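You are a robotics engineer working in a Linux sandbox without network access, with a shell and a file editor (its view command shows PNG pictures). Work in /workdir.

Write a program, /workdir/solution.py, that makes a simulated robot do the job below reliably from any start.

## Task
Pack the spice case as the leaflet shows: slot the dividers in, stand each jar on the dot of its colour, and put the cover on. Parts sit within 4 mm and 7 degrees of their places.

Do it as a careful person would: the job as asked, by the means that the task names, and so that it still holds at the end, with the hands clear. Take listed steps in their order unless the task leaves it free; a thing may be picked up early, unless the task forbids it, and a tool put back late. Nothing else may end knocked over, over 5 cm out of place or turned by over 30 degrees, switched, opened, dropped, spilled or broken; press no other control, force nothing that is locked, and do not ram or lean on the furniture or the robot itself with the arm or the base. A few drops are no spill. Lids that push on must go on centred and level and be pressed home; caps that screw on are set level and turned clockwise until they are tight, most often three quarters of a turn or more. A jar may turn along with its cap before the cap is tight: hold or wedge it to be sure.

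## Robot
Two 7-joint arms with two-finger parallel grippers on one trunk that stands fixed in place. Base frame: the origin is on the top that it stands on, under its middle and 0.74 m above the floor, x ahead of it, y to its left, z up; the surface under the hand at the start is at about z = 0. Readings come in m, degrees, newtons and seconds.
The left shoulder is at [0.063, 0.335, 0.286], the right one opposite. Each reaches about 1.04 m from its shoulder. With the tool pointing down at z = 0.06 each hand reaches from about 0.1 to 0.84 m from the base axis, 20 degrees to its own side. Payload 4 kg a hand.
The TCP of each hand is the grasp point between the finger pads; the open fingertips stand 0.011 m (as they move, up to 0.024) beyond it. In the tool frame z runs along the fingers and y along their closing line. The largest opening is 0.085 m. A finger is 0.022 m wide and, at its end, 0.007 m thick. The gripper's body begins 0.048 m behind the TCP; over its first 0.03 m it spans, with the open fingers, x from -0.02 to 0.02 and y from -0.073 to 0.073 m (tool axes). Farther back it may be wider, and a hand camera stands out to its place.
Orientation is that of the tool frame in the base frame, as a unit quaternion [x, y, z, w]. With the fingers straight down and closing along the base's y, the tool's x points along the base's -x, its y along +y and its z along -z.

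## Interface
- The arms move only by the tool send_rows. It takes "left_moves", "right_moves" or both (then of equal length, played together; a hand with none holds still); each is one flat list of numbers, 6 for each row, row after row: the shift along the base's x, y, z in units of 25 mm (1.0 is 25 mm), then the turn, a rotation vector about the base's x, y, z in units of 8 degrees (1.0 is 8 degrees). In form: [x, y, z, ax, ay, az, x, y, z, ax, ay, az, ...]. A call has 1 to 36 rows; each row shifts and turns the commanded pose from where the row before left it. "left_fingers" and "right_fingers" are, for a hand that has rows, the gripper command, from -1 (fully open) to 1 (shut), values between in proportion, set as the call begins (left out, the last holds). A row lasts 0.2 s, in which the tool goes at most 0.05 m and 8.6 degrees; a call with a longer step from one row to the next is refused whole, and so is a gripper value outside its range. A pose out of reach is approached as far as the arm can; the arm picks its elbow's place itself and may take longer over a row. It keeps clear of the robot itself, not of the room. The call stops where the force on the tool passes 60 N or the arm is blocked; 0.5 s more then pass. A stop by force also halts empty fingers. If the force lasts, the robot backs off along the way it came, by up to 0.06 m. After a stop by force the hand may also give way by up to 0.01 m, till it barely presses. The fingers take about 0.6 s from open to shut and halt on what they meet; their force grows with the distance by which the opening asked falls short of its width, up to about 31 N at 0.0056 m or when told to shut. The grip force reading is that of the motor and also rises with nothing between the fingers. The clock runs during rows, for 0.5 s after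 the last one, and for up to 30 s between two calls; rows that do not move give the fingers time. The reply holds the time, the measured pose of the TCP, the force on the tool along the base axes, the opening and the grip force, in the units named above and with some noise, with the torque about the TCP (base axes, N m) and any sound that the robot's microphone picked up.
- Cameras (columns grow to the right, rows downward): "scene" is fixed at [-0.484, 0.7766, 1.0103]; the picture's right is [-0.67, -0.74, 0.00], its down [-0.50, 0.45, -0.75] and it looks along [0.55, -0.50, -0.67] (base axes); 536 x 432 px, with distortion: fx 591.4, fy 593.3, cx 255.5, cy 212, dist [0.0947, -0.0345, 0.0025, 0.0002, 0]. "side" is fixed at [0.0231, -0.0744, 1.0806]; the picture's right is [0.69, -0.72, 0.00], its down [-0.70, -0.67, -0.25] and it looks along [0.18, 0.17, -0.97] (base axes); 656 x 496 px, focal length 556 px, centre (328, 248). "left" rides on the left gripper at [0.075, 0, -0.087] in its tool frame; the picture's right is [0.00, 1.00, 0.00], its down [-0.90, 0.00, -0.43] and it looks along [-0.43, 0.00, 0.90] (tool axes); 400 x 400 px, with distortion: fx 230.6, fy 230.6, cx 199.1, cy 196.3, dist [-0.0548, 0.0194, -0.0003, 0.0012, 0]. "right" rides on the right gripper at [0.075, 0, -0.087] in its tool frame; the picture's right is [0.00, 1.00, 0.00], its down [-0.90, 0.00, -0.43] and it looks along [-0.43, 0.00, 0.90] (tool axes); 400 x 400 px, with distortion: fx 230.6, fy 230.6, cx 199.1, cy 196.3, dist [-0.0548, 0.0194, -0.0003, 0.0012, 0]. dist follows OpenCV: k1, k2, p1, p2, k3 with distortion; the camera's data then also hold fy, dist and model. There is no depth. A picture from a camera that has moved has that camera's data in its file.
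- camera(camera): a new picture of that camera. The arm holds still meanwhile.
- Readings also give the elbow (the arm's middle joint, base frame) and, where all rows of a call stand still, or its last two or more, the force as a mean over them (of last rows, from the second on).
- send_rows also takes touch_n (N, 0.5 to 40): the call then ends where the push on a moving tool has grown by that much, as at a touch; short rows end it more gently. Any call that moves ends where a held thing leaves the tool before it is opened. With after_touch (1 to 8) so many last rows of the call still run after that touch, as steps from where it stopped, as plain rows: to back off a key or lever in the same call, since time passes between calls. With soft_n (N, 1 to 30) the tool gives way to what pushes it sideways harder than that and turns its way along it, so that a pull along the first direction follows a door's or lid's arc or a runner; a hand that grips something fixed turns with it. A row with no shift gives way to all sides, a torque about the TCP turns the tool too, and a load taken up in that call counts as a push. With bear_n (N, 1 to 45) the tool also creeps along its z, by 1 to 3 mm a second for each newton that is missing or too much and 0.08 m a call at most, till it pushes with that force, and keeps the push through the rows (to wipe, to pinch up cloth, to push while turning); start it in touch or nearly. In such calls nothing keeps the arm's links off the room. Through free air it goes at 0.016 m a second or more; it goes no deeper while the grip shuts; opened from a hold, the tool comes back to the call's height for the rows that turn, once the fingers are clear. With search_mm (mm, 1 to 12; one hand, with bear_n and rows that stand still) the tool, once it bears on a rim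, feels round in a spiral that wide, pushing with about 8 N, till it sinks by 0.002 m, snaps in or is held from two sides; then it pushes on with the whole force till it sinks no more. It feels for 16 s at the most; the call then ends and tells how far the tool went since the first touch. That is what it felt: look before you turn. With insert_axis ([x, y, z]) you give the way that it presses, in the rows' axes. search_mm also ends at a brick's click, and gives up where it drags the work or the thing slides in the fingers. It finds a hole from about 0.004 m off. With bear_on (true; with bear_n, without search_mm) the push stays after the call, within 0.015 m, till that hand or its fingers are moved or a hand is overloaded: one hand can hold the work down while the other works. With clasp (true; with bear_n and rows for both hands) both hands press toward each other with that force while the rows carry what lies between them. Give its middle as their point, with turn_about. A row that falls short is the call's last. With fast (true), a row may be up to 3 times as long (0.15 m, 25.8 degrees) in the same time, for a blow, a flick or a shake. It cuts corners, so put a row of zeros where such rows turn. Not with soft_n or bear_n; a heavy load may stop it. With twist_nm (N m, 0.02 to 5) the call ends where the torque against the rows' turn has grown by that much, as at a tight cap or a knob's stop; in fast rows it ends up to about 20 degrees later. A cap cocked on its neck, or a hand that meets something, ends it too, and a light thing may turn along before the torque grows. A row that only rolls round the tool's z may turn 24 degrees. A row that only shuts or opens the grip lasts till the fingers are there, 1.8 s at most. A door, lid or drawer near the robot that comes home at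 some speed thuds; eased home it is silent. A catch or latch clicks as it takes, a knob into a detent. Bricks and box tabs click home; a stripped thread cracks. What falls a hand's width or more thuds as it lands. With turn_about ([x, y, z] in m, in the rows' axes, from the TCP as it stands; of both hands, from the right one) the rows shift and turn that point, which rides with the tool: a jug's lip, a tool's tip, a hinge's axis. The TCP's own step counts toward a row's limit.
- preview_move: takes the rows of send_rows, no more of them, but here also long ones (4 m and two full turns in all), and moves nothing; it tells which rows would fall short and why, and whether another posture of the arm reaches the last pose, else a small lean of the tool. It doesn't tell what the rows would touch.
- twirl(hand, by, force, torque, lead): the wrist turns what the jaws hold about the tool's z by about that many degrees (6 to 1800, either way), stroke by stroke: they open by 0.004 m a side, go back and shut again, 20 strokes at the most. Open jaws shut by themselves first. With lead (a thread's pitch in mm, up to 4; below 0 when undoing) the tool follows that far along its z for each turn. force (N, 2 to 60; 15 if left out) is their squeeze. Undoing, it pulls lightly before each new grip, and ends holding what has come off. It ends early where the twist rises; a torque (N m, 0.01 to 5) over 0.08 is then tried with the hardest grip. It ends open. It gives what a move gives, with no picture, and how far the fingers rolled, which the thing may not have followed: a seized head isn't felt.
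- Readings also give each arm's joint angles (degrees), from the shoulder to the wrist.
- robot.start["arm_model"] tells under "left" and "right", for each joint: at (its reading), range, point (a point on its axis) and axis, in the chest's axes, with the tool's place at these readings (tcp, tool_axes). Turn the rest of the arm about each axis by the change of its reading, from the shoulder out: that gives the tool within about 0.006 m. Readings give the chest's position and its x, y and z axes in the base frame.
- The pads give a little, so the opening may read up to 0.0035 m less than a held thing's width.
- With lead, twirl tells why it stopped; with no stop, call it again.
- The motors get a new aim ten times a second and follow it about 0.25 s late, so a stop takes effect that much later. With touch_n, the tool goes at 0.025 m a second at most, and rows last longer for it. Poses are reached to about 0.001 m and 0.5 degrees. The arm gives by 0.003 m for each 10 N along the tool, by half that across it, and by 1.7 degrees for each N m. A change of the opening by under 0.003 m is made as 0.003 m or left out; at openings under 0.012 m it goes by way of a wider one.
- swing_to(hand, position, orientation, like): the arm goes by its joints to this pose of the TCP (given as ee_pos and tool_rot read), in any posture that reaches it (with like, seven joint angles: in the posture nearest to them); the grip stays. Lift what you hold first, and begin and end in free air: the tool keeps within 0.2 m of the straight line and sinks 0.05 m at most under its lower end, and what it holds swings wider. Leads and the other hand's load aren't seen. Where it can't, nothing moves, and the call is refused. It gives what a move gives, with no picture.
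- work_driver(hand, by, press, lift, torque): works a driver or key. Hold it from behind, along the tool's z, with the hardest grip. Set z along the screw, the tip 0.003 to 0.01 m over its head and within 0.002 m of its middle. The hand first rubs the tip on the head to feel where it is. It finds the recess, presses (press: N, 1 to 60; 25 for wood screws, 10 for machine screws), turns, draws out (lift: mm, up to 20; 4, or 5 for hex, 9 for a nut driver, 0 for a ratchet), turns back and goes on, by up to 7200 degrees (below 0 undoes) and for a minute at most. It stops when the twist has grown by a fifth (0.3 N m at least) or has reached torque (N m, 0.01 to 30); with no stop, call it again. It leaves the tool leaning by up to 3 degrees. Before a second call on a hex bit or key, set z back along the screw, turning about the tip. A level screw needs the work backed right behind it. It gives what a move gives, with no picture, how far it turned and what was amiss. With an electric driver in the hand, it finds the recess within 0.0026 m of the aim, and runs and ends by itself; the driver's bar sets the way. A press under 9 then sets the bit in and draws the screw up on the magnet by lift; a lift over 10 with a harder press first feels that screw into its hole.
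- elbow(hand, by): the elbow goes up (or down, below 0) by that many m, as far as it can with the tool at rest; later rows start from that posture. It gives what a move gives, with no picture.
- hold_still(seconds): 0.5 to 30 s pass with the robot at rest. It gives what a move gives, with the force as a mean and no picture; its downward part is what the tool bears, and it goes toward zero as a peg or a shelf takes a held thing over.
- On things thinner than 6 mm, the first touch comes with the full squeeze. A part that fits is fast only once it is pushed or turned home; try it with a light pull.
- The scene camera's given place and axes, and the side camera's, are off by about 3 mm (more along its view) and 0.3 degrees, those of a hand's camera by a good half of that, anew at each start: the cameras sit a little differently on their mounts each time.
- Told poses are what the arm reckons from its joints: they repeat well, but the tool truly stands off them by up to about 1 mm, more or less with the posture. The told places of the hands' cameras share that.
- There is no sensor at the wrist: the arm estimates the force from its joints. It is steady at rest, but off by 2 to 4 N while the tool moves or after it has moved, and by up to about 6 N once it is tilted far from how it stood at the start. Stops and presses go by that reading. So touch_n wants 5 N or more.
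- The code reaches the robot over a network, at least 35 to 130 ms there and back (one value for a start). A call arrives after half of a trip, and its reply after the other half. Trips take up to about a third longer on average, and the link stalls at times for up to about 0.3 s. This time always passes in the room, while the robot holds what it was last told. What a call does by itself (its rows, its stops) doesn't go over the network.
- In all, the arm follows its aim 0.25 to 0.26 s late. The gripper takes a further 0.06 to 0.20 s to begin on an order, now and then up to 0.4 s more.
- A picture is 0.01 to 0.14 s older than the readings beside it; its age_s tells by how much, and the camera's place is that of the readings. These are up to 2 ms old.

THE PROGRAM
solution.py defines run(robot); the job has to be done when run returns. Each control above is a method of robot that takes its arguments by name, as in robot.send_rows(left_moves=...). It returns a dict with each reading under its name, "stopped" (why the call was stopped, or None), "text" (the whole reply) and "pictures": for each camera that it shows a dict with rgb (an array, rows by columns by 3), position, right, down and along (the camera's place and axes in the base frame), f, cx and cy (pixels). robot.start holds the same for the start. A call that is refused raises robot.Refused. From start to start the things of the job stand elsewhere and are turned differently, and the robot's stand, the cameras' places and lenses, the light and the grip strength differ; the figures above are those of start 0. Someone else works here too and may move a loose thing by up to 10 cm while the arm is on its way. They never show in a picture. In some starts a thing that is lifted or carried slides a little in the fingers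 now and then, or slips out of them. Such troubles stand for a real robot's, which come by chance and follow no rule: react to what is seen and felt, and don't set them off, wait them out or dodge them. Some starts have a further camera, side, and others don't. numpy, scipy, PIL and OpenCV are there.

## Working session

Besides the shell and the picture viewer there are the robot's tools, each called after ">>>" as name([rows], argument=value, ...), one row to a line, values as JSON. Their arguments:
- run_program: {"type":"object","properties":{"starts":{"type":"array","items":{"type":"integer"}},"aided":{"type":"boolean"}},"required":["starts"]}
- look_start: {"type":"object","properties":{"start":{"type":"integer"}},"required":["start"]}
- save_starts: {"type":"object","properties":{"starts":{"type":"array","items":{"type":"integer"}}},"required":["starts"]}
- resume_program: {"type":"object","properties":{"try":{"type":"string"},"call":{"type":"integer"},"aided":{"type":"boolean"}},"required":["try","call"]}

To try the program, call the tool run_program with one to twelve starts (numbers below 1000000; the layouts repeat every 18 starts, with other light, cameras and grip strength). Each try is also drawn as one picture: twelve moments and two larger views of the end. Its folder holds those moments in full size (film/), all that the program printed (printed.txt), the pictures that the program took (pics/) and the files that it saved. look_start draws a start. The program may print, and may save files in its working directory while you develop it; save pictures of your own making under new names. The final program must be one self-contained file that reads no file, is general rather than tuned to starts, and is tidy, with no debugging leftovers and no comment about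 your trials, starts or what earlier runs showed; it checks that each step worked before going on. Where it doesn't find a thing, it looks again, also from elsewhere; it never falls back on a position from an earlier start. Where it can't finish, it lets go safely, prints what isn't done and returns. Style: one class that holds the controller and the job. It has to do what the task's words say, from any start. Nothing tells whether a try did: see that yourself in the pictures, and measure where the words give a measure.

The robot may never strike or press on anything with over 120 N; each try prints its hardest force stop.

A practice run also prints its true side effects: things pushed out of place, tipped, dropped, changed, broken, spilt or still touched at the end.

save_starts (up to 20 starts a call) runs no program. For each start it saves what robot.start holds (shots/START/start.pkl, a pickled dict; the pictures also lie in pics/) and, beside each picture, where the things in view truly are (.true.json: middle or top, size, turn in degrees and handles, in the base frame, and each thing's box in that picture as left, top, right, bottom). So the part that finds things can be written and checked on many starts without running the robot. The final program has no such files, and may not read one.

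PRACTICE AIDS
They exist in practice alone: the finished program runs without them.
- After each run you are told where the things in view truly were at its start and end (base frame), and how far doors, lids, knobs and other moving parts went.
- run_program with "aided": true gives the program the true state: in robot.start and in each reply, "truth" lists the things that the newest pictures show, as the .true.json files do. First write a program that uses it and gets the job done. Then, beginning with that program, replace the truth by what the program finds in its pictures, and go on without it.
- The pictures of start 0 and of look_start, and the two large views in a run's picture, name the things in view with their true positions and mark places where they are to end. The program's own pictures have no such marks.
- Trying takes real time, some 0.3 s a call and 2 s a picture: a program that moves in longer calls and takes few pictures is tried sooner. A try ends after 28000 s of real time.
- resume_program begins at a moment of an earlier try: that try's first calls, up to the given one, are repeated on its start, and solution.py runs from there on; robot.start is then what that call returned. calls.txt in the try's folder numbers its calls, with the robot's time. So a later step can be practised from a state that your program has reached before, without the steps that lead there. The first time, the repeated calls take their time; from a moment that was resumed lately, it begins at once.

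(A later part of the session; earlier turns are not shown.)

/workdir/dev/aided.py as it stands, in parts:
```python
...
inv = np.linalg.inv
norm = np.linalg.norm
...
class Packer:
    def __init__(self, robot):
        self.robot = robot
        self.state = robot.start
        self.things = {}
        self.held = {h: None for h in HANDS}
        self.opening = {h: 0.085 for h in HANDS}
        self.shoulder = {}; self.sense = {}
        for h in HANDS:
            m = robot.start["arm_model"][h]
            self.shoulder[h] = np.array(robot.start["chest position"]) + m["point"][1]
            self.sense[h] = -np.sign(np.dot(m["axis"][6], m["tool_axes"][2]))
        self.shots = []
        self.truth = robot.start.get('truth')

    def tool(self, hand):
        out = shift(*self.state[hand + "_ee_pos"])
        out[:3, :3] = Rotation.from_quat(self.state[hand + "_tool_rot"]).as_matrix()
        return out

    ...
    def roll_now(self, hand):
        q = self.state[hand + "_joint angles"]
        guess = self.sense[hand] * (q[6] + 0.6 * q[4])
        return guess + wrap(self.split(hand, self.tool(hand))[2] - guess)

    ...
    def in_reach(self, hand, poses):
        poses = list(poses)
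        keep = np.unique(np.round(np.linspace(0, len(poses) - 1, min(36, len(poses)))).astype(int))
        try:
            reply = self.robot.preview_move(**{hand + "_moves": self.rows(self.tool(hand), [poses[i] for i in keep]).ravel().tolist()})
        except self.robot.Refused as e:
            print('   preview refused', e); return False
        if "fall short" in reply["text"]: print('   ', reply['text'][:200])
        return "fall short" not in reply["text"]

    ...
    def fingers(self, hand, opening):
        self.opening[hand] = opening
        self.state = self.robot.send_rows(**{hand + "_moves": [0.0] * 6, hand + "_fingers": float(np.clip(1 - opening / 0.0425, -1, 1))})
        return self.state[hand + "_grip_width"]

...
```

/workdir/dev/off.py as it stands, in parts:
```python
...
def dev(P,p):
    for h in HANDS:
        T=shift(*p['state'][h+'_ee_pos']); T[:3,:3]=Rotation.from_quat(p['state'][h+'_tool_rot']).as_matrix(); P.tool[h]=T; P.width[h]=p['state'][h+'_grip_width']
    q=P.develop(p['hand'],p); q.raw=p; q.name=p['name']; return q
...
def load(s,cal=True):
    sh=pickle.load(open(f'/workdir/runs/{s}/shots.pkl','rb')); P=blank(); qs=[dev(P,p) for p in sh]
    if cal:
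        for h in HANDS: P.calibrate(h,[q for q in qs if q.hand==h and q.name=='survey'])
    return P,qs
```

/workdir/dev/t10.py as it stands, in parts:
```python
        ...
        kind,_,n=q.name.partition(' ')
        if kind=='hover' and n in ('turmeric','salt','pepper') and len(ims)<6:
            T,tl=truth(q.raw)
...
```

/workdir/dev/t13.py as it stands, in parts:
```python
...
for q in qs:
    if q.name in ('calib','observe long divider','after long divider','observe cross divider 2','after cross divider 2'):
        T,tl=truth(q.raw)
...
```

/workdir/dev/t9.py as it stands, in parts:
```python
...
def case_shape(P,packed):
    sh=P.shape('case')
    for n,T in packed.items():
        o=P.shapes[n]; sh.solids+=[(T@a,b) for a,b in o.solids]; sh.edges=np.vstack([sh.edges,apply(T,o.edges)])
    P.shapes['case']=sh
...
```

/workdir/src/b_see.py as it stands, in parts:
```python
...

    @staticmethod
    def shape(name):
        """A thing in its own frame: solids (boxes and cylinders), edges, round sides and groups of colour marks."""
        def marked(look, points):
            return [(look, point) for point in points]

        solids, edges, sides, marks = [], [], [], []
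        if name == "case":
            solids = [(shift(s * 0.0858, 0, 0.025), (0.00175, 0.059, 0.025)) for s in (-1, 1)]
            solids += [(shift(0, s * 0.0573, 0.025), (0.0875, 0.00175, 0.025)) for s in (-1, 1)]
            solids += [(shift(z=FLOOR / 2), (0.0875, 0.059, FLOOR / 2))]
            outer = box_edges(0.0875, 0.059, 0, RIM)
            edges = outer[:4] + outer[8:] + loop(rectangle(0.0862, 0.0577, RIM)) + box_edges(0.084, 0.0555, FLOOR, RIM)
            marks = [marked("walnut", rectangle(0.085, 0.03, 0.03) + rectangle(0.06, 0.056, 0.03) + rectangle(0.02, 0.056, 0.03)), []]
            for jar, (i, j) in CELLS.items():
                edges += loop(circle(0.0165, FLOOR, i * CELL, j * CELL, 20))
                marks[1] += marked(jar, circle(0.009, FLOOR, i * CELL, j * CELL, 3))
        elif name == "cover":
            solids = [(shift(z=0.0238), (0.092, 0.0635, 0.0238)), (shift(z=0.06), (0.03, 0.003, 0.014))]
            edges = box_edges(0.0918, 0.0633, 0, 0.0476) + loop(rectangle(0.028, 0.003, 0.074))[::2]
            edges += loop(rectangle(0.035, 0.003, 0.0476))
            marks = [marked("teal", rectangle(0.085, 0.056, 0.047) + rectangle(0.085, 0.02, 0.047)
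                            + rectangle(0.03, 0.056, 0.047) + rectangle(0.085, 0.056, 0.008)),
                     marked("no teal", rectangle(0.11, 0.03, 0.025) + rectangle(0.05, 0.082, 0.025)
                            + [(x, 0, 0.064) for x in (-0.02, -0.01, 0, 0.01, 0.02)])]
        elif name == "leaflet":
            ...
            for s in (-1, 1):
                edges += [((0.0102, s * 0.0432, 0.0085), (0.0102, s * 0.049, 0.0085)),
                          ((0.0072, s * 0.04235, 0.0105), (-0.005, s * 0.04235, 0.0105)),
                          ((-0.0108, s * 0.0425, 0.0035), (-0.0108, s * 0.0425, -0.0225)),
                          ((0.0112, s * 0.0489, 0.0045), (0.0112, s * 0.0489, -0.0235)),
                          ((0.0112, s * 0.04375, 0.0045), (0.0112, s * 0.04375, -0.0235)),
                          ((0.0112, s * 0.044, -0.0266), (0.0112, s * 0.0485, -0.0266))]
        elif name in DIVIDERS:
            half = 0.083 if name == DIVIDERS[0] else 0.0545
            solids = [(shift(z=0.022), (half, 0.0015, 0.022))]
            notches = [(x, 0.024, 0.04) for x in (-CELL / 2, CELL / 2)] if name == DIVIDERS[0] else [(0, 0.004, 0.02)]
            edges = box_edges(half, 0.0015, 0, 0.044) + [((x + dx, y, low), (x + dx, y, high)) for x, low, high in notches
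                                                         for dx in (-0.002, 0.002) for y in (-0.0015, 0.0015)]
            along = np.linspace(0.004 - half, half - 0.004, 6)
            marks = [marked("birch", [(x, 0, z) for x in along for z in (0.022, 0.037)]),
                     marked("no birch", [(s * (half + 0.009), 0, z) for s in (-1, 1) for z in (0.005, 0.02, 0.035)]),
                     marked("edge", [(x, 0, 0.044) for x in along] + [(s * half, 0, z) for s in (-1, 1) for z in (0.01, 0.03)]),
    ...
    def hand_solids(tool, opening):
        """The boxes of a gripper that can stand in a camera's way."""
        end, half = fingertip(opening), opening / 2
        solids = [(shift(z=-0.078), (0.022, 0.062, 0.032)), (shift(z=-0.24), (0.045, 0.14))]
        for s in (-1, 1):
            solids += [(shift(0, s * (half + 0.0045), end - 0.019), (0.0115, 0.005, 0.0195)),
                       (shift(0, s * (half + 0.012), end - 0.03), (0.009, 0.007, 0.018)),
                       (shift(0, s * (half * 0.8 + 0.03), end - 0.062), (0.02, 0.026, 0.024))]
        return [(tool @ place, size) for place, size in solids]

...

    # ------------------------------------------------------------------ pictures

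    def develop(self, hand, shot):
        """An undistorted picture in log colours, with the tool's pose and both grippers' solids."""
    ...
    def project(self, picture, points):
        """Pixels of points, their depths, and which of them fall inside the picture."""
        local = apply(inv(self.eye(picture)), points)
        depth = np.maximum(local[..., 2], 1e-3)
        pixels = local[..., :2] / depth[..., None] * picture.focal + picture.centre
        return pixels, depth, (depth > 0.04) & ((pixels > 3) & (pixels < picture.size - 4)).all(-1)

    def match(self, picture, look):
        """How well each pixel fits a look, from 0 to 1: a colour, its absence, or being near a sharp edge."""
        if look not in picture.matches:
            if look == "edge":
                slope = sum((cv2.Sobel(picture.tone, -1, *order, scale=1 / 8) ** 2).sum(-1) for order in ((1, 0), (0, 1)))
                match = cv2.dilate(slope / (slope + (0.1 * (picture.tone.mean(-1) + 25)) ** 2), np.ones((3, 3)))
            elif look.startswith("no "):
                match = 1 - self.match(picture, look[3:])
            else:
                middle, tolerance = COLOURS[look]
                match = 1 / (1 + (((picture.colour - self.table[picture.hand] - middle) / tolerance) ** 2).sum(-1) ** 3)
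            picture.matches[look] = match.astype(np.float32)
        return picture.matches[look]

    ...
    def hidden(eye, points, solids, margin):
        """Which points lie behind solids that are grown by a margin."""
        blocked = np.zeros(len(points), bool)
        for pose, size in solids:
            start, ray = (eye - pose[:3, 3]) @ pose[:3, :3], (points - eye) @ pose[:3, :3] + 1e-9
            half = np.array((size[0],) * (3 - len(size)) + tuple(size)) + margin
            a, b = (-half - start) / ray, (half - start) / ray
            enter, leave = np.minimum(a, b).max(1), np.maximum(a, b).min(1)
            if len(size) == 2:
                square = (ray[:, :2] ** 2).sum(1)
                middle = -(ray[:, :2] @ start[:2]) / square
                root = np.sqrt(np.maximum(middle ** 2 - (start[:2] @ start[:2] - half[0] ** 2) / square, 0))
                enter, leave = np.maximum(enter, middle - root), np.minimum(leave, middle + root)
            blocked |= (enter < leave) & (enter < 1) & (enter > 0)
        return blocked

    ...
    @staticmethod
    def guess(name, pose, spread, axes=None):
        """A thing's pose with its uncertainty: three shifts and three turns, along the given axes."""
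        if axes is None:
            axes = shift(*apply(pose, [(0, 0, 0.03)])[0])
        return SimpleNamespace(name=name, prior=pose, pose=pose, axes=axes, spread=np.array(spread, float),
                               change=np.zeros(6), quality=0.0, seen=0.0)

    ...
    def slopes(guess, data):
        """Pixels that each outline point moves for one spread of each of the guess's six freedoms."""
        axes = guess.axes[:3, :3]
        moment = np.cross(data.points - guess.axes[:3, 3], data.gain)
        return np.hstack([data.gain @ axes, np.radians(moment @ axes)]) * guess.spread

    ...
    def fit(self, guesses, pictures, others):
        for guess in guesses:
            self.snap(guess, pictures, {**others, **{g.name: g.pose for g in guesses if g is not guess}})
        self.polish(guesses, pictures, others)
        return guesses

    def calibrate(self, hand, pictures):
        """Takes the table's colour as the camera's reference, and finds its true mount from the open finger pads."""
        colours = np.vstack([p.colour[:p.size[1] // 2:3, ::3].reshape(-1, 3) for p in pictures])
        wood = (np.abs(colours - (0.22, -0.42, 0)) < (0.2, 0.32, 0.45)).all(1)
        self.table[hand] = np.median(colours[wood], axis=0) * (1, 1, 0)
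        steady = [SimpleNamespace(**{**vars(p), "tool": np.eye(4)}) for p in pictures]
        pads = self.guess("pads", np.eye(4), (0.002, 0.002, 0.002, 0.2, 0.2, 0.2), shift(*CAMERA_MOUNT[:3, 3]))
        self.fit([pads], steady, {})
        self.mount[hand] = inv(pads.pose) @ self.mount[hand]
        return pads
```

```bash
cd /workdir; cp -r src src_v0; cat > src/a_head.py <<'EOF'
"""Packs the spice case: dividers in, each jar on the dot of its colour, cover on.

Poses are 4 x 4 matrices in the base frame; lengths are in metres, angles in degrees.
A thing's own frame has its origin in the middle of its bottom, x along its length and z up.
"""
import itertools
from types import SimpleNamespace

import cv2
import numpy as np
from numpy.linalg import inv, norm
from scipy.spatial.transform import Rotation

HANDS = ("left", "right")
OTHER = {"left": "right", "right": "left"}
SIDE = {"left": 1, "right": -1}
UP = np.array([0.0, 0.0, 1.0])

# The robot: largest opening, TCP to wrist, the arm's two links, and a posture with the elbow up.
OPEN = 0.085
WRIST = 0.309
UPPER_ARM = 0.4208
FOREARM = 0.3143
POSTURE = [-15, 5, 0, 100, 0, 75, -45]
# Hands and loads cross the table above this height.
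CRUISE = 0.105

# The case: pitch of its cells, and heights of its floor, its rim, the packed jars and the cover's lower edge.
CELL = 0.057
FLOOR = 0.004
RIM = 0.05
CAPS = 0.074
COVER_SEAT = 0.0275
CELLS = [(i * CELL, j * CELL) for j in (0.5, -0.5) for i in (1, 0, -1)]

LONG = "long divider"
CROSS = ("first cross divider", "second cross divider")
DIVIDERS = (*CROSS, LONG)
JARS = ("mint", "paprika", "turmeric", "sumac", "pepper", "salt")
# The leaflet's steps; within a step the order is free.
STEPS = ((LONG,), CROSS, JARS[:3], JARS[3:], ("cover",))

# Where the hands look from to see the whole table: target, distance, heading and slope of the view.
SURVEY = {"left": [((0.27, 0.4, 0), 0.42, 200, 30), ((0.27, 0.2, 0), 0.4, 195, 32),
                   ((0.42, 0.3, 0), 0.45, -90, 12), ((0.35, 0.03, 0), 0.42, -90, 18)],
          "right": [((0.42, -0.42, 0), 0.48, 90, 12), ((0.2, -0.42, 0), 0.45, 150, 25),
                    ((0.2, -0.1, 0), 0.45, 150, 22), ((0.42, -0.1, 0), 0.45, 90, 15)]}
TABLE = (-0.05, 0.75, -0.75, 0.75)

# Middle and tolerance of log(red / green) and log(blue / green) against the table top,
# and of the log brightness against the bright parts of the picture.
COLOURS = {"mint": ((-0.82, -0.3, -0.6), (0.36, 0.36, 1.6)),
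           "paprika": ((1.08, 0.1, -0.4), (0.52, 0.36, 1.6)),
           "turmeric": ((0.15, -1.5, -0.2), (0.28, 0.85, 1.5)),
           "sumac": ((0.5, 1.02, -0.8), (0.36, 0.45, 1.5)),
           "pepper": ((-0.1, 0.32, -2.0), (0.25, 0.3, 1.0)),
           "salt": ((-0.72, 0.9, -0.6), (0.34, 0.3, 1.5)),
           "teal": ((-0.7, 0.4, -0.8), (0.25, 0.17, 1.2)),
           "walnut": ((0.2, -0.14, -0.7), (0.12, 0.2, 0.9)),
           "birch": ((0.08, -0.09, -0.6), (0.13, 0.19, 0.7)),
           "white": ((-0.13, 0.28, 0.15), (0.1, 0.12, 0.45)),
           "table": ((0, 0, -0.2), (0.13, 0.22, 0.8)),
           "ground": ((-0.07, 0.12, -0.2), (0.3, 0.45, 1.0))}


def shift(x=0.0, y=0.0, z=0.0):
    pose = np.eye(4)
    pose[:3, 3] = x, y, z
    return pose


def turn(x=0.0, y=0.0, z=0.0):
    pose = np.eye(4)
    pose[:3, :3] = cv2.Rodrigues(np.radians([x, y, z]))[0]
    return pose


def apply(pose, points):
    return np.asarray(points) @ np.swapaxes(pose[..., :3, :3], -1, -2) + pose[..., None, :3, 3]


def rotvec(pose):
    return Rotation.from_matrix(pose[..., :3, :3]).as_rotvec(degrees=True)


def unit(vectors):
    return vectors / np.maximum(norm(vectors, axis=-1, keepdims=True), 1e-9)


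def angle(a, b):
    return np.degrees(np.arccos(np.clip((a * b).sum(-1), -1, 1)))


def swing(a, b):
    """The shortest rotation vector that turns direction a into direction b."""
    return unit(np.cross(a, b)) * angle(a, b)[..., None]


def heading(vectors):
    return np.degrees(np.arctan2(vectors[..., 1], vectors[..., 0]))


def wrap(degrees):
    return (degrees + 180) % 360 - 180


def near(a, b, distance, degrees):
    return norm(a[:3, 3] - b[:3, 3]) < distance and norm(rotvec(a @ inv(b))) < degrees


def middle(pose):
    """A point inside a thing."""
    return apply(pose, [(0, 0, 0.03)])[0]


def excess(value, scale):
    """A cost that begins where a value passes zero."""
    return (np.maximum(value, 0) / scale) ** 2


def loop(corners):
    return list(zip(corners, corners[1:] + corners[:1]))


def rectangle(x, y, z):
    return [(x, y, z), (-x, y, z), (-x, -y, z), (x, -y, z)]


def box_edges(x, y, low, high):
    bottom, top = rectangle(x, y, low), rectangle(x, y, high)
    return loop(bottom) + loop(top) + list(zip(bottom, top))


def circle(radius, z, x=0.0, y=0.0, count=28):
    return [(x + radius * np.cos(a), y + radius * np.sin(a), z) for a in np.arange(count) * 2 * np.pi / count]


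def fingertip(opening):
    """How far the fingertips stand beyond the TCP."""
    return 0.024 - 0.013 * (opening / OPEN) ** 2.4


DOWN = turn(y=180)
CAMERA_MOUNT = shift(0.075, 0, -0.0872) @ turn(y=-25.5) @ turn(z=90)


class Packer:
    """Sees with the hand cameras, plans for both arms and packs the case."""

    def __init__(self, robot):
        self.robot = robot
        self.random = np.random.default_rng(0)
        self.things = {}  # poses of the loose things that have been found
        self.packed = {}  # poses of the packed things in the case's frame
        self.cells = {}  # each jar's place in the case's frame
        self.load = None  # what a hand holds, and how
        self.watched = None  # the point that the free hand is looking at
        self.overview = []  # pictures of the whole table
        self.shapes = {name: self.shape(name) for name in ("leaflet", "cover", "pads", *DIVIDERS, *JARS)}
        self.shapes["case"] = self.case_shape()
        self.mount = {hand: CAMERA_MOUNT for hand in HANDS}
        self.table = {hand: np.array([0.19, -0.4, 0]) for hand in HANDS}
        self.tool, self.width, self.elbow, self.joints = {}, {}, {}, {}
        self.note(robot.start)
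        model = robot.start["arm_model"]
        self.shoulder = {hand: np.add(robot.start["chest position"], model[hand]["point"][1]) for hand in HANDS}
        self.roll_sense = {hand: -np.sign(np.dot(model[hand]["axis"][6], model[hand]["tool_axes"][2])) for hand in HANDS}

EOF
python - <<'EOF'
s=open('/workdir/src/b_see.py').read()
# case shape into its own method
a=s.index('        if name == "case":'); b=s.index('        elif name == "cover":')
s=s[:a]+'        if name == "cover":'+s[b+len('        elif name == "cover":'):]
case='''    def case_shape(self):
        """The case together with its dots and what is packed in it."""
        solids = [(shift(s * 0.0858, 0, RIM / 2), (0.00175, 0.059, RIM / 2)) for s in (-1, 1)]
        solids += [(shift(0, s * 0.0573, RIM / 2), (0.0875, 0.00175, RIM / 2)) for s in (-1, 1)]
        solids += [(shift(z=FLOOR / 2), (0.0875, 0.059, FLOOR / 2))] + self.solids(self.packed)
        outer = box_edges(0.0875, 0.059, 0, RIM)
        edges = outer[:4] + outer[8:] + loop(rectangle(0.0862, 0.0577, RIM)) + box_edges(0.084, 0.0555, FLOOR, RIM)
        for name in set(DIVIDERS) & set(self.packed):
            edges += list(apply(self.packed[name], self.shapes[name].edges))
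        walls = rectangle(0.085, 0.03, 0.03) + rectangle(0.06, 0.056, 0.03) + rectangle(0.02, 0.056, 0.03)
        dots = []
        for look, cell in self.cells.items() or [("dot", cell) for cell in CELLS]:
            edges += loop(circle(0.0165, FLOOR, *cell, 20))
            dots += [(look, point) for point in circle(0.009, CAPS - 0.005 if look in self.packed else FLOOR, *cell, 3)]
        return SimpleNamespace(solids=solids, edges=np.array(edges), sides=[],
                               marks=[[("walnut", point) for point in walls], dots])

    @staticmethod
    def hand_balls('''
s=s.replace("    @staticmethod\n    def hand_balls(",case)
s=s.replace("name == DIVIDERS[0]","name == LONG")
s=s.replace('''        """The boxes of a gripper that can stand in a camera's way."""''','''        """Solids that cover the wrist, the camera and the fingers."""''')
s=s.replace('''(shift(z=-0.24), (0.045, 0.14))]''','''(shift(z=-0.24), (0.045, 0.14)),
                  (shift(0.0675, 0, -0.1315), (0.0375, 0.05, 0.0535)), (shift(-0.035, 0, -0.097), (0.03, 0.025, 0.025))]''')
s=s.replace('''            elif look.startswith("no "):''','''            elif look == "dot":
                match = np.max([self.match(picture, jar) for jar in JARS], 0)
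            elif look.startswith("no "):''')
s=s.replace('''                middle, tolerance = COLOURS[look]
                match = 1 / (1 + (((picture.colour - self.table[picture.hand] - middle) / tolerance)''','''                colour, tolerance = COLOURS[look]
                match = 1 / (1 + (((picture.colour - self.table[picture.hand] - colour) / tolerance)''')
s=s.replace('''                middle = -(ray[:, :2] @ start[:2]) / square
                root = np.sqrt(np.maximum(middle ** 2 - (start[:2] @ start[:2] - half[0] ** 2) / square, 0))
                enter, leave = np.maximum(enter, middle - root), np.minimum(leave, middle + root)''','''                nearest = -(ray[:, :2] @ start[:2]) / square
                root = np.sqrt(np.maximum(nearest ** 2 - (start[:2] @ start[:2] - half[0] ** 2) / square, 0))
                enter, leave = np.maximum(enter, nearest - root), np.minimum(leave, nearest + root)''')
s=s.replace('''    def guess(name, pose, spread, axes=None):''','''    def guess(name, pose, spread, axes):''').replace('''        if axes is None:
            axes = shift(*apply(pose, [(0, 0, 0.03)])[0])
''','')
s=s.replace('''    # ------------------------------------------------------------------ pictures
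''','''    @staticmethod
    def gap(points, solids):
        """How far each point lies outside the nearest solid."""
        gap = np.full(points.shape[:-1], np.inf)
        for pose, size in solids:
            local = np.abs((points - pose[:3, 3]) @ pose[:3, :3])
            if len(size) == 2:
                local = np.stack([norm(local[..., :2], axis=-1), local[..., 2]], -1)
            over = local - size
            gap = np.minimum(gap, norm(np.maximum(over, 0), axis=-1) + np.minimum(over.max(-1), 0))
        return gap

    # ------------------------------------------------------------------ pictures
''')
s=s.replace("        self.mount[hand] = inv(pads.pose) @ self.mount[hand]\n        return pads\n","        self.mount[hand] = inv(pads.pose) @ self.mount[hand]\n")
open('/workdir/src/b_see.py','w').write(s)
EOF
cat > src/c_find.py <<'EOF'
    # ------------------------------------------------------------------ finding things

    def evidence(self, pictures, look, points):
        """How much the pictures show a look at these points (rows by columns by 3)."""
        total = count = 0.0
        for picture in pictures:
            pixels, _, inside = self.project(picture, points)
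            pixels = pixels.astype(np.float32)
            inside = inside * cv2.remap(picture.clear, pixels, None, cv2.INTER_NEAREST)
            total = total + inside * cv2.remap(self.match(picture, look), pixels, None, cv2.INTER_LINEAR)
            count = count + inside
        return (total / (count + 0.1)).astype(np.float32)

    def colouring(self, name, pose, pictures):
        """How well the pictures' colours fit the thing at a pose, from 0 to 1."""
        groups = [np.mean([self.evidence(pictures, look, apply(pose, [[point]])) for look, point in group])
                  for group in self.shapes[name].marks]
        return np.prod(groups) ** (1 / len(groups))

    def scan(self, name, pictures, area):
        """Poses in an area (x from, x to, y from, y to) at which all groups of the thing's marks fit, best first."""
        step, marks = 0.004, self.shapes[name].marks
        pad = int(max(norm(point) for group in marks for _, point in group) / step) + 2
        xs, ys = (np.arange(low - pad * step, high + pad * step, step) for low, high in (area[:2], area[2:]))
        floor = np.dstack([*np.meshgrid(xs, ys, indexing="ij"), np.zeros((len(xs), len(ys)))])
        layers, peaks = {}, []

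        def layer(look, point):
            i, j, k = np.round(point / step).astype(int)
            if (look, k) not in layers:
                layers[look, k] = self.evidence(pictures, look, floor + (0, 0, k * step))
            return layers[look, k][pad + i:len(xs) - pad + i, pad + j:len(ys) - pad + j]

        for stance in self.stances(name):
            score = np.prod([np.mean([layer(look, apply(stance, [point])[0]) for look, point in group], 0) for group in marks], 0)
            tops = np.argwhere((score == cv2.dilate(score, np.ones((9, 9)))) & (score > 0.25 ** len(marks)))
            for i, j in tops[np.argsort(-score[tuple(tops.T)])[:10]]:
                peaks.append((score[i, j], shift(xs[pad + i], ys[pad + j]) @ stance))
        return [pose for _, pose in sorted(peaks, key=lambda peak: -peak[0])]

    @staticmethod
    def alike(name, a, b, distance, degrees):
        """Whether two poses of a thing are nearly the same, its symmetries aside."""
        turned = angle(a[:3, 2], b[:3, 2])
        if name not in JARS:
            twist = angle(a[:3, 0], b[:3, 0])
            turned = max(turned, twist if name == "case" else min(twist, 180 - twist))
        return turned < degrees and norm(middle(a) - middle(b)) < distance

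    @staticmethod
    def stances(name):
        """The ways in which a thing can rest on or just above the table."""
        if name in JARS:
            return [shift(z=0.005)] + [shift(z=0.029) @ turn(z=z) @ turn(y=90) @ shift(z=-0.035) for z in range(0, 360, 30)]
        if name == "leaflet":
            return [turn(z=z) for z in range(-30, 31, 5)]
        if name == "case":
            return [turn(z=z) for z in range(0, 360, 6)]
        return [shift(z=0.008) @ turn(z=z) for z in range(0, 180, 4)]

    def loose_guess(self, name, pose, scale=1.0):
        """A guess for a thing that rests somewhere near a pose."""
        if name in JARS:
            spread, axes = (0.005, 0.005, 0.005, 9, 9, 0), pose @ shift(z=0.035)
        elif name in DIVIDERS:
            spread, axes = (0.005, 0.004, 0.003, 1, 0.5, 3), pose @ shift(z=0.022)
        elif name == "cover":
            spread, axes = (0.006, 0.006, 0.003, 2.5, 2.5, 3), pose @ shift(z=0.04)
        else:
            pose = axes = shift(z=-pose[2, 3]) @ pose
            spread = (0.005, 0.005, 0.001, 0, 0, 3)
        return self.guess(name, pose, np.multiply(spread, scale), axes)

    def others(self, *names):
        """The poses of all things but the named ones, a held one included."""
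        poses = dict(self.things)
        if self.load:
            poses[self.load.name] = self.tool[self.load.hand] @ self.load.grip
        return {name: pose for name, pose in poses.items() if name not in names}

    def refine(self, name, pose, pictures):
        """Fits a thing that rests near a pose, and rates how well edges and colours bear it out."""
        guess = self.fit([self.loose_guess(name, pose)], pictures, self.others(name))[0]
        if guess.quality > 0.4:
            guess = self.fit([self.loose_guess(name, guess.pose, 0.6)], pictures, self.others(name))[0]
        guess.colour = self.colouring(name, guess.pose, pictures)
        guess.score = guess.quality + guess.colour
        return guess

    def find(self, name, pictures, area=TABLE):
        """Notes the pose at which the thing fits the pictures best; tells whether it fits anywhere."""
        body = np.array([point for _, point in self.shapes[name].marks[0]])
        solids = self.solids(self.others(name, "leaflet"))
        tried, best = [], None
        for pose in self.scan(name, pictures, area):
            if len(tried) == 14 or len(tried) > 1 and best and best.quality > 0.63 and best.colour > 0.6:
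                break
            if any(self.alike(name, pose, other, 0.02, 25) for other in tried):
                continue
            if np.mean(self.gap(apply(pose, body), solids) < 0.006) < 0.45:
                tried.append(pose)
                guess = self.refine(name, pose, pictures)
                if guess.quality > 0.48 and guess.score > (best.score if best else 1.0):
                    best = guess
        if best:
            self.things[name] = best.pose
        return best is not None

EOF
cat > src/d_move.py <<'EOF'
    # ------------------------------------------------------------------ the arms

    def note(self, reply):
        """Keeps the readings of a reply; tells whether its call ran through."""
        for hand in HANDS:
            self.tool[hand] = shift(*reply[hand + "_ee_pos"])
            self.tool[hand][:3, :3] = Rotation.from_quat(reply[hand + "_tool_rot"]).as_matrix()
            self.width[hand] = reply[hand + "_grip_width"]
            self.elbow[hand] = np.array(reply[hand + "_elbow"])
            self.joints[hand] = reply[hand + "_joint angles"]
        return not reply.get("stopped")

    def span(self, hand, poses):
        """From the shoulder to the wrist."""
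        return poses[..., :3, 3] - WRIST * poses[..., :3, 2] - self.shoulder[hand]

    def split(self, hand, poses):
        """A tool's orientation as its lean from straight down, the arm's bearing, and the roll against that bearing."""
        axis, x = poses[..., :3, 2], poses[..., :3, 0]
        level = x - (axis - UP) * x[..., 2:] / (axis[..., 2:] - 1)
        bearing = heading(self.span(hand, poses))
        return swing(-UP, axis), bearing, wrap(heading(level) - bearing)

    def roll(self, hand):
        """The tool's present roll, counted on past half a turn."""
        rough = self.roll_sense[hand] * (self.joints[hand][6] + 0.6 * self.joints[hand][4])
        return rough + wrap(self.split(hand, self.tool[hand])[2] - rough)

    def strain(self, hand, poses):
        """A cost that rises toward the limits of the arm and is infinite beyond them."""
        span = self.span(hand, poses)
        length, line = norm(span, axis=-1), unit(span)
        cosine = np.clip((length ** 2 + FOREARM ** 2 - UPPER_ARM ** 2) / (2 * length * FOREARM), -1, 1)[..., None]
        bend = angle(cosine * line - np.sqrt(1 - cosine ** 2) * unit(UP - line * line[..., 2:]), poses[..., :3, 2])
        cost = (excess(0.275 - length, 0.025) + excess(length - 0.66, 0.05) + excess(bend - 95, 15)
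                + excess(np.abs(self.split(hand, poses)[2]) - 130, 35))
        return np.where((length > 0.249) & (length < 0.72) & (bend < 116), cost, np.inf)

    def obstacles(self, *skipped):
        """The solids of the robot's mast and arm bases and of the things on the table."""
        solids = [(shift(z=0.03), (0.052, 0.03)), (shift(-0.03, 0, 0.09), (0.095, 0.028, 0.018)),
                  (shift(-0.014, 0, 0.1) @ turn(y=-12.5) @ shift(z=0.4), (0.025, 0.4))]
        solids += [(shift(*self.shoulder[hand][:2], 0.16), (0.052, 0.17)) for hand in HANDS]
        return solids + self.solids({name: pose for name, pose in self.things.items() if name not in skipped})

    def arm_solids(self, hand):
        """The solids of an arm as it stands, with its load."""
        solids = self.hand_solids(self.tool[hand], self.width[hand])
        for end in (self.shoulder[hand], self.shoulder[hand] + self.span(hand, self.tool[hand])):
            link = end - self.elbow[hand]
            solids.append((shift(*(end - link / 2)) @ turn(*swing(UP, unit(link))), (0.05, norm(link) / 2)))
        if self.holds(hand):
            solids += self.solids({self.load.name: self.tool[hand] @ self.load.grip})
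        return solids

    def load_balls(self, name, grip):
        """Small balls along the edges of a held thing, in the tool frame."""
        edges = self.shapes[name].edges
        points = edges[::5, 0] if name in JARS else np.linspace(edges[:, 0], edges[:, 1], 4, endpoint=False).reshape(-1, 3)
        return np.column_stack([apply(grip, points), np.full(len(points), 0.001)])

    def clearance(self, poses, balls, solids):
        """For each tool pose, the least distance of the balls from the table and the solids."""
        points = apply(np.asarray(poses), balls[:, :3])
        return (np.minimum(points[..., 2], self.gap(points, solids)) - balls[:, 3]).min(-1)

    def sweep(self, hand, start, goal, roll):
        """Poses along a line that bends round the shoulder; the wrist rolls the way that keeps it in its range."""
        (lean_a, bearing_a, roll_a), (lean_b, bearing_b, roll_b) = self.split(hand, start), self.split(hand, goal)
        yaw = bearing_a + roll + wrap(roll_a - roll)
        spin = bearing_b + roll_b - yaw
        if abs(wrap(spin)) < 20:
            spin = wrap(spin)
        line = goal[:3, 3] - start[:3, 3]
        count = int(np.ceil(max(norm(line) / 0.035, np.hypot(spin, norm(lean_b - lean_a)) / 7.5, 1)))
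        poses = []
        for t in np.arange(1, count) / count:
            pose = shift(*(start[:3, 3] + t * line)) @ turn(*(lean_a + t * (lean_b - lean_a))) @ turn(z=yaw + t * spin + 180) @ DOWN
            span = self.span(hand, pose)
            lack = np.sqrt(max(0.255 ** 2 - span[2] ** 2, 0.15 ** 2)) - norm(span[:2])
            poses.append(shift(*(max(lack, 0) * unit(span[:2]))) @ pose)
        return poses + [goal], yaw + spin - bearing_b

    def route(self, hand, start, goal, roll, balls, solids):
        """Poses that lead up, across and down, as low as keeps the balls clear, and the roll at their end."""
        ends = np.array([start, goal])
        lowest = (apply(ends, balls[:, :3])[..., 2] - balls[:, 3]).min(1)
        level = (ends[:, 2, 3] + np.maximum(CRUISE - lowest, 0)).max()
        best = (0.008, None, roll)
        for rise, lead in itertools.product((0, 0.05, 0.1, 0.16), (None, 0, 1)):
            stops = [shift(z=level + rise - pose[2, 3]) @ pose for pose in ends]
            if lead is not None:
                stops.insert(1, shift(*(stops[1 - lead] - stops[lead])[:3, 3] / 2) @ stops[lead])
            stops = [start, *stops, goal]
            path, allowance, rolled = [], [], roll
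            for i, (a, b) in enumerate(zip(stops, stops[1:])):
                if not near(a, b, 1e-4, 0.01):
                    leg, rolled = self.sweep(hand, a, b, rolled)
                    path += leg
                    allowance += [0.01 if i in (0, len(stops) - 2) else 0] * len(leg)
            if norm(self.span(hand, np.array(path)), axis=-1).max() < 0.725:
                room = (self.clearance(path, balls, solids) + allowance).min()
                if room > best[0] + 0.002:
                    best = (room, path, rolled)
            if best[0] > 0.025:
                break
        return best[1:]

    def way(self, hand, goal):
        """A route for the hand from where it is, or None."""
        if near(self.tool[hand], goal, 0.02, 10):
            return [goal]
        balls = self.hand_balls(self.width[hand])
        if self.holds(hand):
            balls = np.vstack([balls, self.load_balls(self.load.name, self.load.grip)])
        return self.route(hand, self.tool[hand], goal, self.roll(hand), balls, self.obstacles() + self.arm_solids(OTHER[hand]))[0]

    def rows(self, hand, poses):
        chain = np.array([self.tool[hand], *poses])
        return np.hstack([np.diff(chain[:, :3, 3], axis=0) / 0.025, rotvec(chain[1:] @ inv(chain[:-1])) / 8])

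    def in_reach(self, hand, poses):
        kept = np.unique(np.linspace(len(poses) - 1, 0, 36).round().astype(int))
        try:
            reply = self.robot.preview_move(**{hand + "_moves": self.rows(hand, [poses[i] for i in kept]).ravel().tolist()})
        except self.robot.Refused:
            return False
        return "fall short" not in reply["text"]

    def follow(self, hand, poses, step=0.04, **options):
        """Moves through the poses in rows of at most one step; tells whether nothing stopped the hand."""
        rows = []
        for row in self.rows(hand, poses):
            count = int(np.ceil(max(norm(row[:3]) * 0.025 / step, norm(row[3:]) * 8 / 8.4, 1e-6)))
            rows += [row / count] * count
        rows.append(np.zeros(6))
        return all(self.note(self.robot.send_rows(**{hand + "_moves": np.ravel(rows[i:i + 36]).tolist()}, **options))
                   for i in range(0, len(rows), 36))

    def settle(self, hand, goal):
        """Goes straight to a pose close by and corrects what is left over."""
        for _ in range(3):
            if near(self.tool[hand], goal, 0.0003, 0.25) or not self.follow(hand, [goal], step=0.015):
                break
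        return near(self.tool[hand], goal, 0.003, 2)

    def travel(self, hand, goal):
        path = self.way(hand, goal)
        return bool(path) and self.follow(hand, path) and near(self.tool[hand], goal, 0.015, 6)

    def fingers(self, hand, opening):
        self.note(self.robot.send_rows(**{hand + "_moves": [0.0] * 6, hand + "_fingers": 1 - 2 * opening / OPEN}))

    def park(self, hand):
        """Takes the hand to its own side and, if it is empty, brings its elbow back up."""
        home = shift(0.36, SIDE[hand] * 0.45, 0.3) @ turn(z=180 + SIDE[hand] * 60) @ DOWN
        if not self.holds(hand):
            self.watched = None
        if not near(self.tool[hand], home, 0.02, 8) and not self.travel(hand, home):
            self.follow(hand, [shift(z=max(0.3 - self.tool[hand][2, 3], 0)) @ self.tool[hand]], touch_n=20)
            self.travel(hand, home)
        askew = max(abs(self.joints[hand][2]), abs(self.joints[hand][4])) > 30
        if not self.holds(hand) and (askew or not near(self.tool[hand], home, 0.02, 8)) and self.tool[hand][2, 3] > 0.25:
            self.swing_to(hand, home)

    def swing_to(self, hand, pose):
        try:
            self.note(self.robot.swing_to(hand=hand, position=pose[:3, 3].tolist(), like=POSTURE,
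                                          orientation=Rotation.from_matrix(pose[:3, :3]).as_quat().tolist()))
        except self.robot.Refused:
            self.note(self.robot.elbow(hand=hand, by=0.2))

    def holds(self, hand):
        return self.load is not None and self.load.hand == hand

    # ------------------------------------------------------------------ looking

    def look(self, hand):
        return self.develop(hand, self.robot.camera(camera=hand)["pictures"][hand])

    @staticmethod
    def view_pose(target, distance, bearing, slope):
        """The tool pose whose camera sees a target from a distance, along a bearing and at a slope from the vertical."""
        eye = shift(*target) @ turn(z=bearing) @ turn(y=-slope) @ shift(z=distance)
        return eye @ turn(y=12) @ DOWN @ shift(*-CAMERA_MOUNT[:3, 3])

    def go_to_view(self, hand, points, distances, slopes, bearing_cost, keep_off=()):
        """Takes the hand to the handiest pose from which its camera sees most of the points."""
        options = list(itertools.product(distances, range(0, 360, 15), slopes))
        poses = np.array([self.view_pose(points.mean(0), *option) for option in options])
        arms = self.arm_solids(OTHER[hand])
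        room = self.clearance(poses, self.hand_balls(OPEN), self.obstacles() + arms + list(keep_off))
        costs = self.strain(hand, poses) + np.where(room > 0.03, excess(0.05 - room, 0.02), np.inf)
        for i in np.flatnonzero(np.isfinite(costs)):
            distance, bearing, slope = options[i]
            eye = (poses[i] @ CAMERA_MOUNT)[:3, 3]
            costs[i] += (3 * self.hidden(eye, points, self.obstacles() + arms, -0.003).mean() + bearing_cost(bearing)
                         + 10 * distance + abs(slope - slopes[0]) / 30 + abs(wrap(bearing + SIDE[hand] * 90)) / 180)
        for i in np.argsort(costs)[:min(6, np.isfinite(costs).sum())]:
            path = self.way(hand, poses[i])
            if path and self.in_reach(hand, path):
                return self.follow(hand, path)
        return False

    def look_round(self, target, distance, count):
        """Pictures of a point from different sides, taken by a free hand."""
        hand = OTHER[self.load.hand] if self.load else min(HANDS, key=lambda h: norm(self.shoulder[h] - target))
        self.park(OTHER[hand])
        pictures = []

        def sameness(bearing):
            return sum(excess(80 - abs(wrap(bearing - heading(self.eye(p)[:3, 2]))), 40) for p in pictures)

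        for _ in range(count):
            if self.go_to_view(hand, np.array(circle(0.02, target[2] + 0.015, *target[:2], 6)), [distance], (30, 15, 45), sameness):
                pictures.append(self.look(hand))
        return pictures

    def look_over_table(self):
        """Pictures of the whole table, taken by the free hands."""
        self.overview = []
        for hand in HANDS:
            self.park(hand)
        for hand in HANDS:
            if not self.holds(hand):
                self.overview += [self.look(hand) for view in SURVEY[hand] if self.travel(hand, self.view_pose(*view))]
                self.park(hand)

    def search(self, name, pictures=(), place=None):
        """Finds a thing anew: near a place, in the given pictures and then in new ones, and at last on the whole table."""
        self.things.pop(name, None)
        if place is not None:
            area = (place[0] - 0.2, place[0] + 0.2, place[1] - 0.2, place[1] + 0.2)
            pictures = [*pictures, *self.look_round(place * (1, 1, 0) + 0.03 * UP, 0.36, 2)]
            if pictures and self.find(name, pictures, area):
                return
        self.look_over_table()
        if self.find(name, self.overview):
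            return
        for x, y in itertools.product((0.15, 0.5), (-0.55, -0.2, 0.15, 0.5)):
            pictures = self.look_round(np.array([x, y, 0.02]), 0.34, 2)
            if pictures and self.find(name, pictures, (x - 0.25, x + 0.25, y - 0.25, y + 0.25)):
                return
        raise RuntimeError(f"the {name} is nowhere to be seen")

    def survey(self):
        """Calibrates the hand cameras, finds all things and reads the colours of the case's dots."""
        for hand in HANDS:
            x, y, z = self.tool[hand][:3, 3]
            self.fingers(hand, OPEN)
            self.follow(hand, [shift(0.36 - x, SIDE[hand] * np.clip(SIDE[hand] * y, 0.25, 0.5) - y, 0.33 - z) @ self.tool[hand]])
        for hand in HANDS:
            self.swing_to(hand, shift(0.36, SIDE[hand] * 0.45, 0.3) @ turn(z=180 + SIDE[hand] * 60) @ DOWN)
        self.look_over_table()
        for hand in HANDS:
            self.calibrate(hand, [picture for picture in self.overview if picture.hand == hand])
        for name in ("leaflet", "case", "cover", *DIVIDERS, *JARS):
            self.find(name, self.overview)
        self.things.setdefault("leaflet", None)
        if self.things["leaflet"] is None:
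            self.search("leaflet")
        if "case" not in self.things:
            self.search("case")
        self.read_dots()

    def read_dots(self):
        """Gives each jar the cell whose dot has its colour."""
        case, walls = self.things["case"], self.solids({"case": self.things["case"]})
        scores = np.zeros((len(JARS), len(CELLS)))
        for j, cell in enumerate(CELLS):
            points = apply(case, circle(0.009, FLOOR, *cell, 6))
            views = [p for p in self.overview if not self.hidden(self.eye(p)[:3, 3], points, walls, -0.001).any()]
            if views:
                scores[:, j] = [self.evidence(views, jar, points[None]).mean() for jar in JARS]
        order = max(itertools.permutations(range(len(CELLS))), key=lambda order: scores[range(len(JARS)), order].sum())
        self.cells = {jar: CELLS[j] for jar, j in zip(JARS, order)}
        self.shapes["case"] = self.case_shape()
        return np.sort(scores[range(len(JARS)), order])[1] > 0.3

EOF
```

```text
(no output)
```

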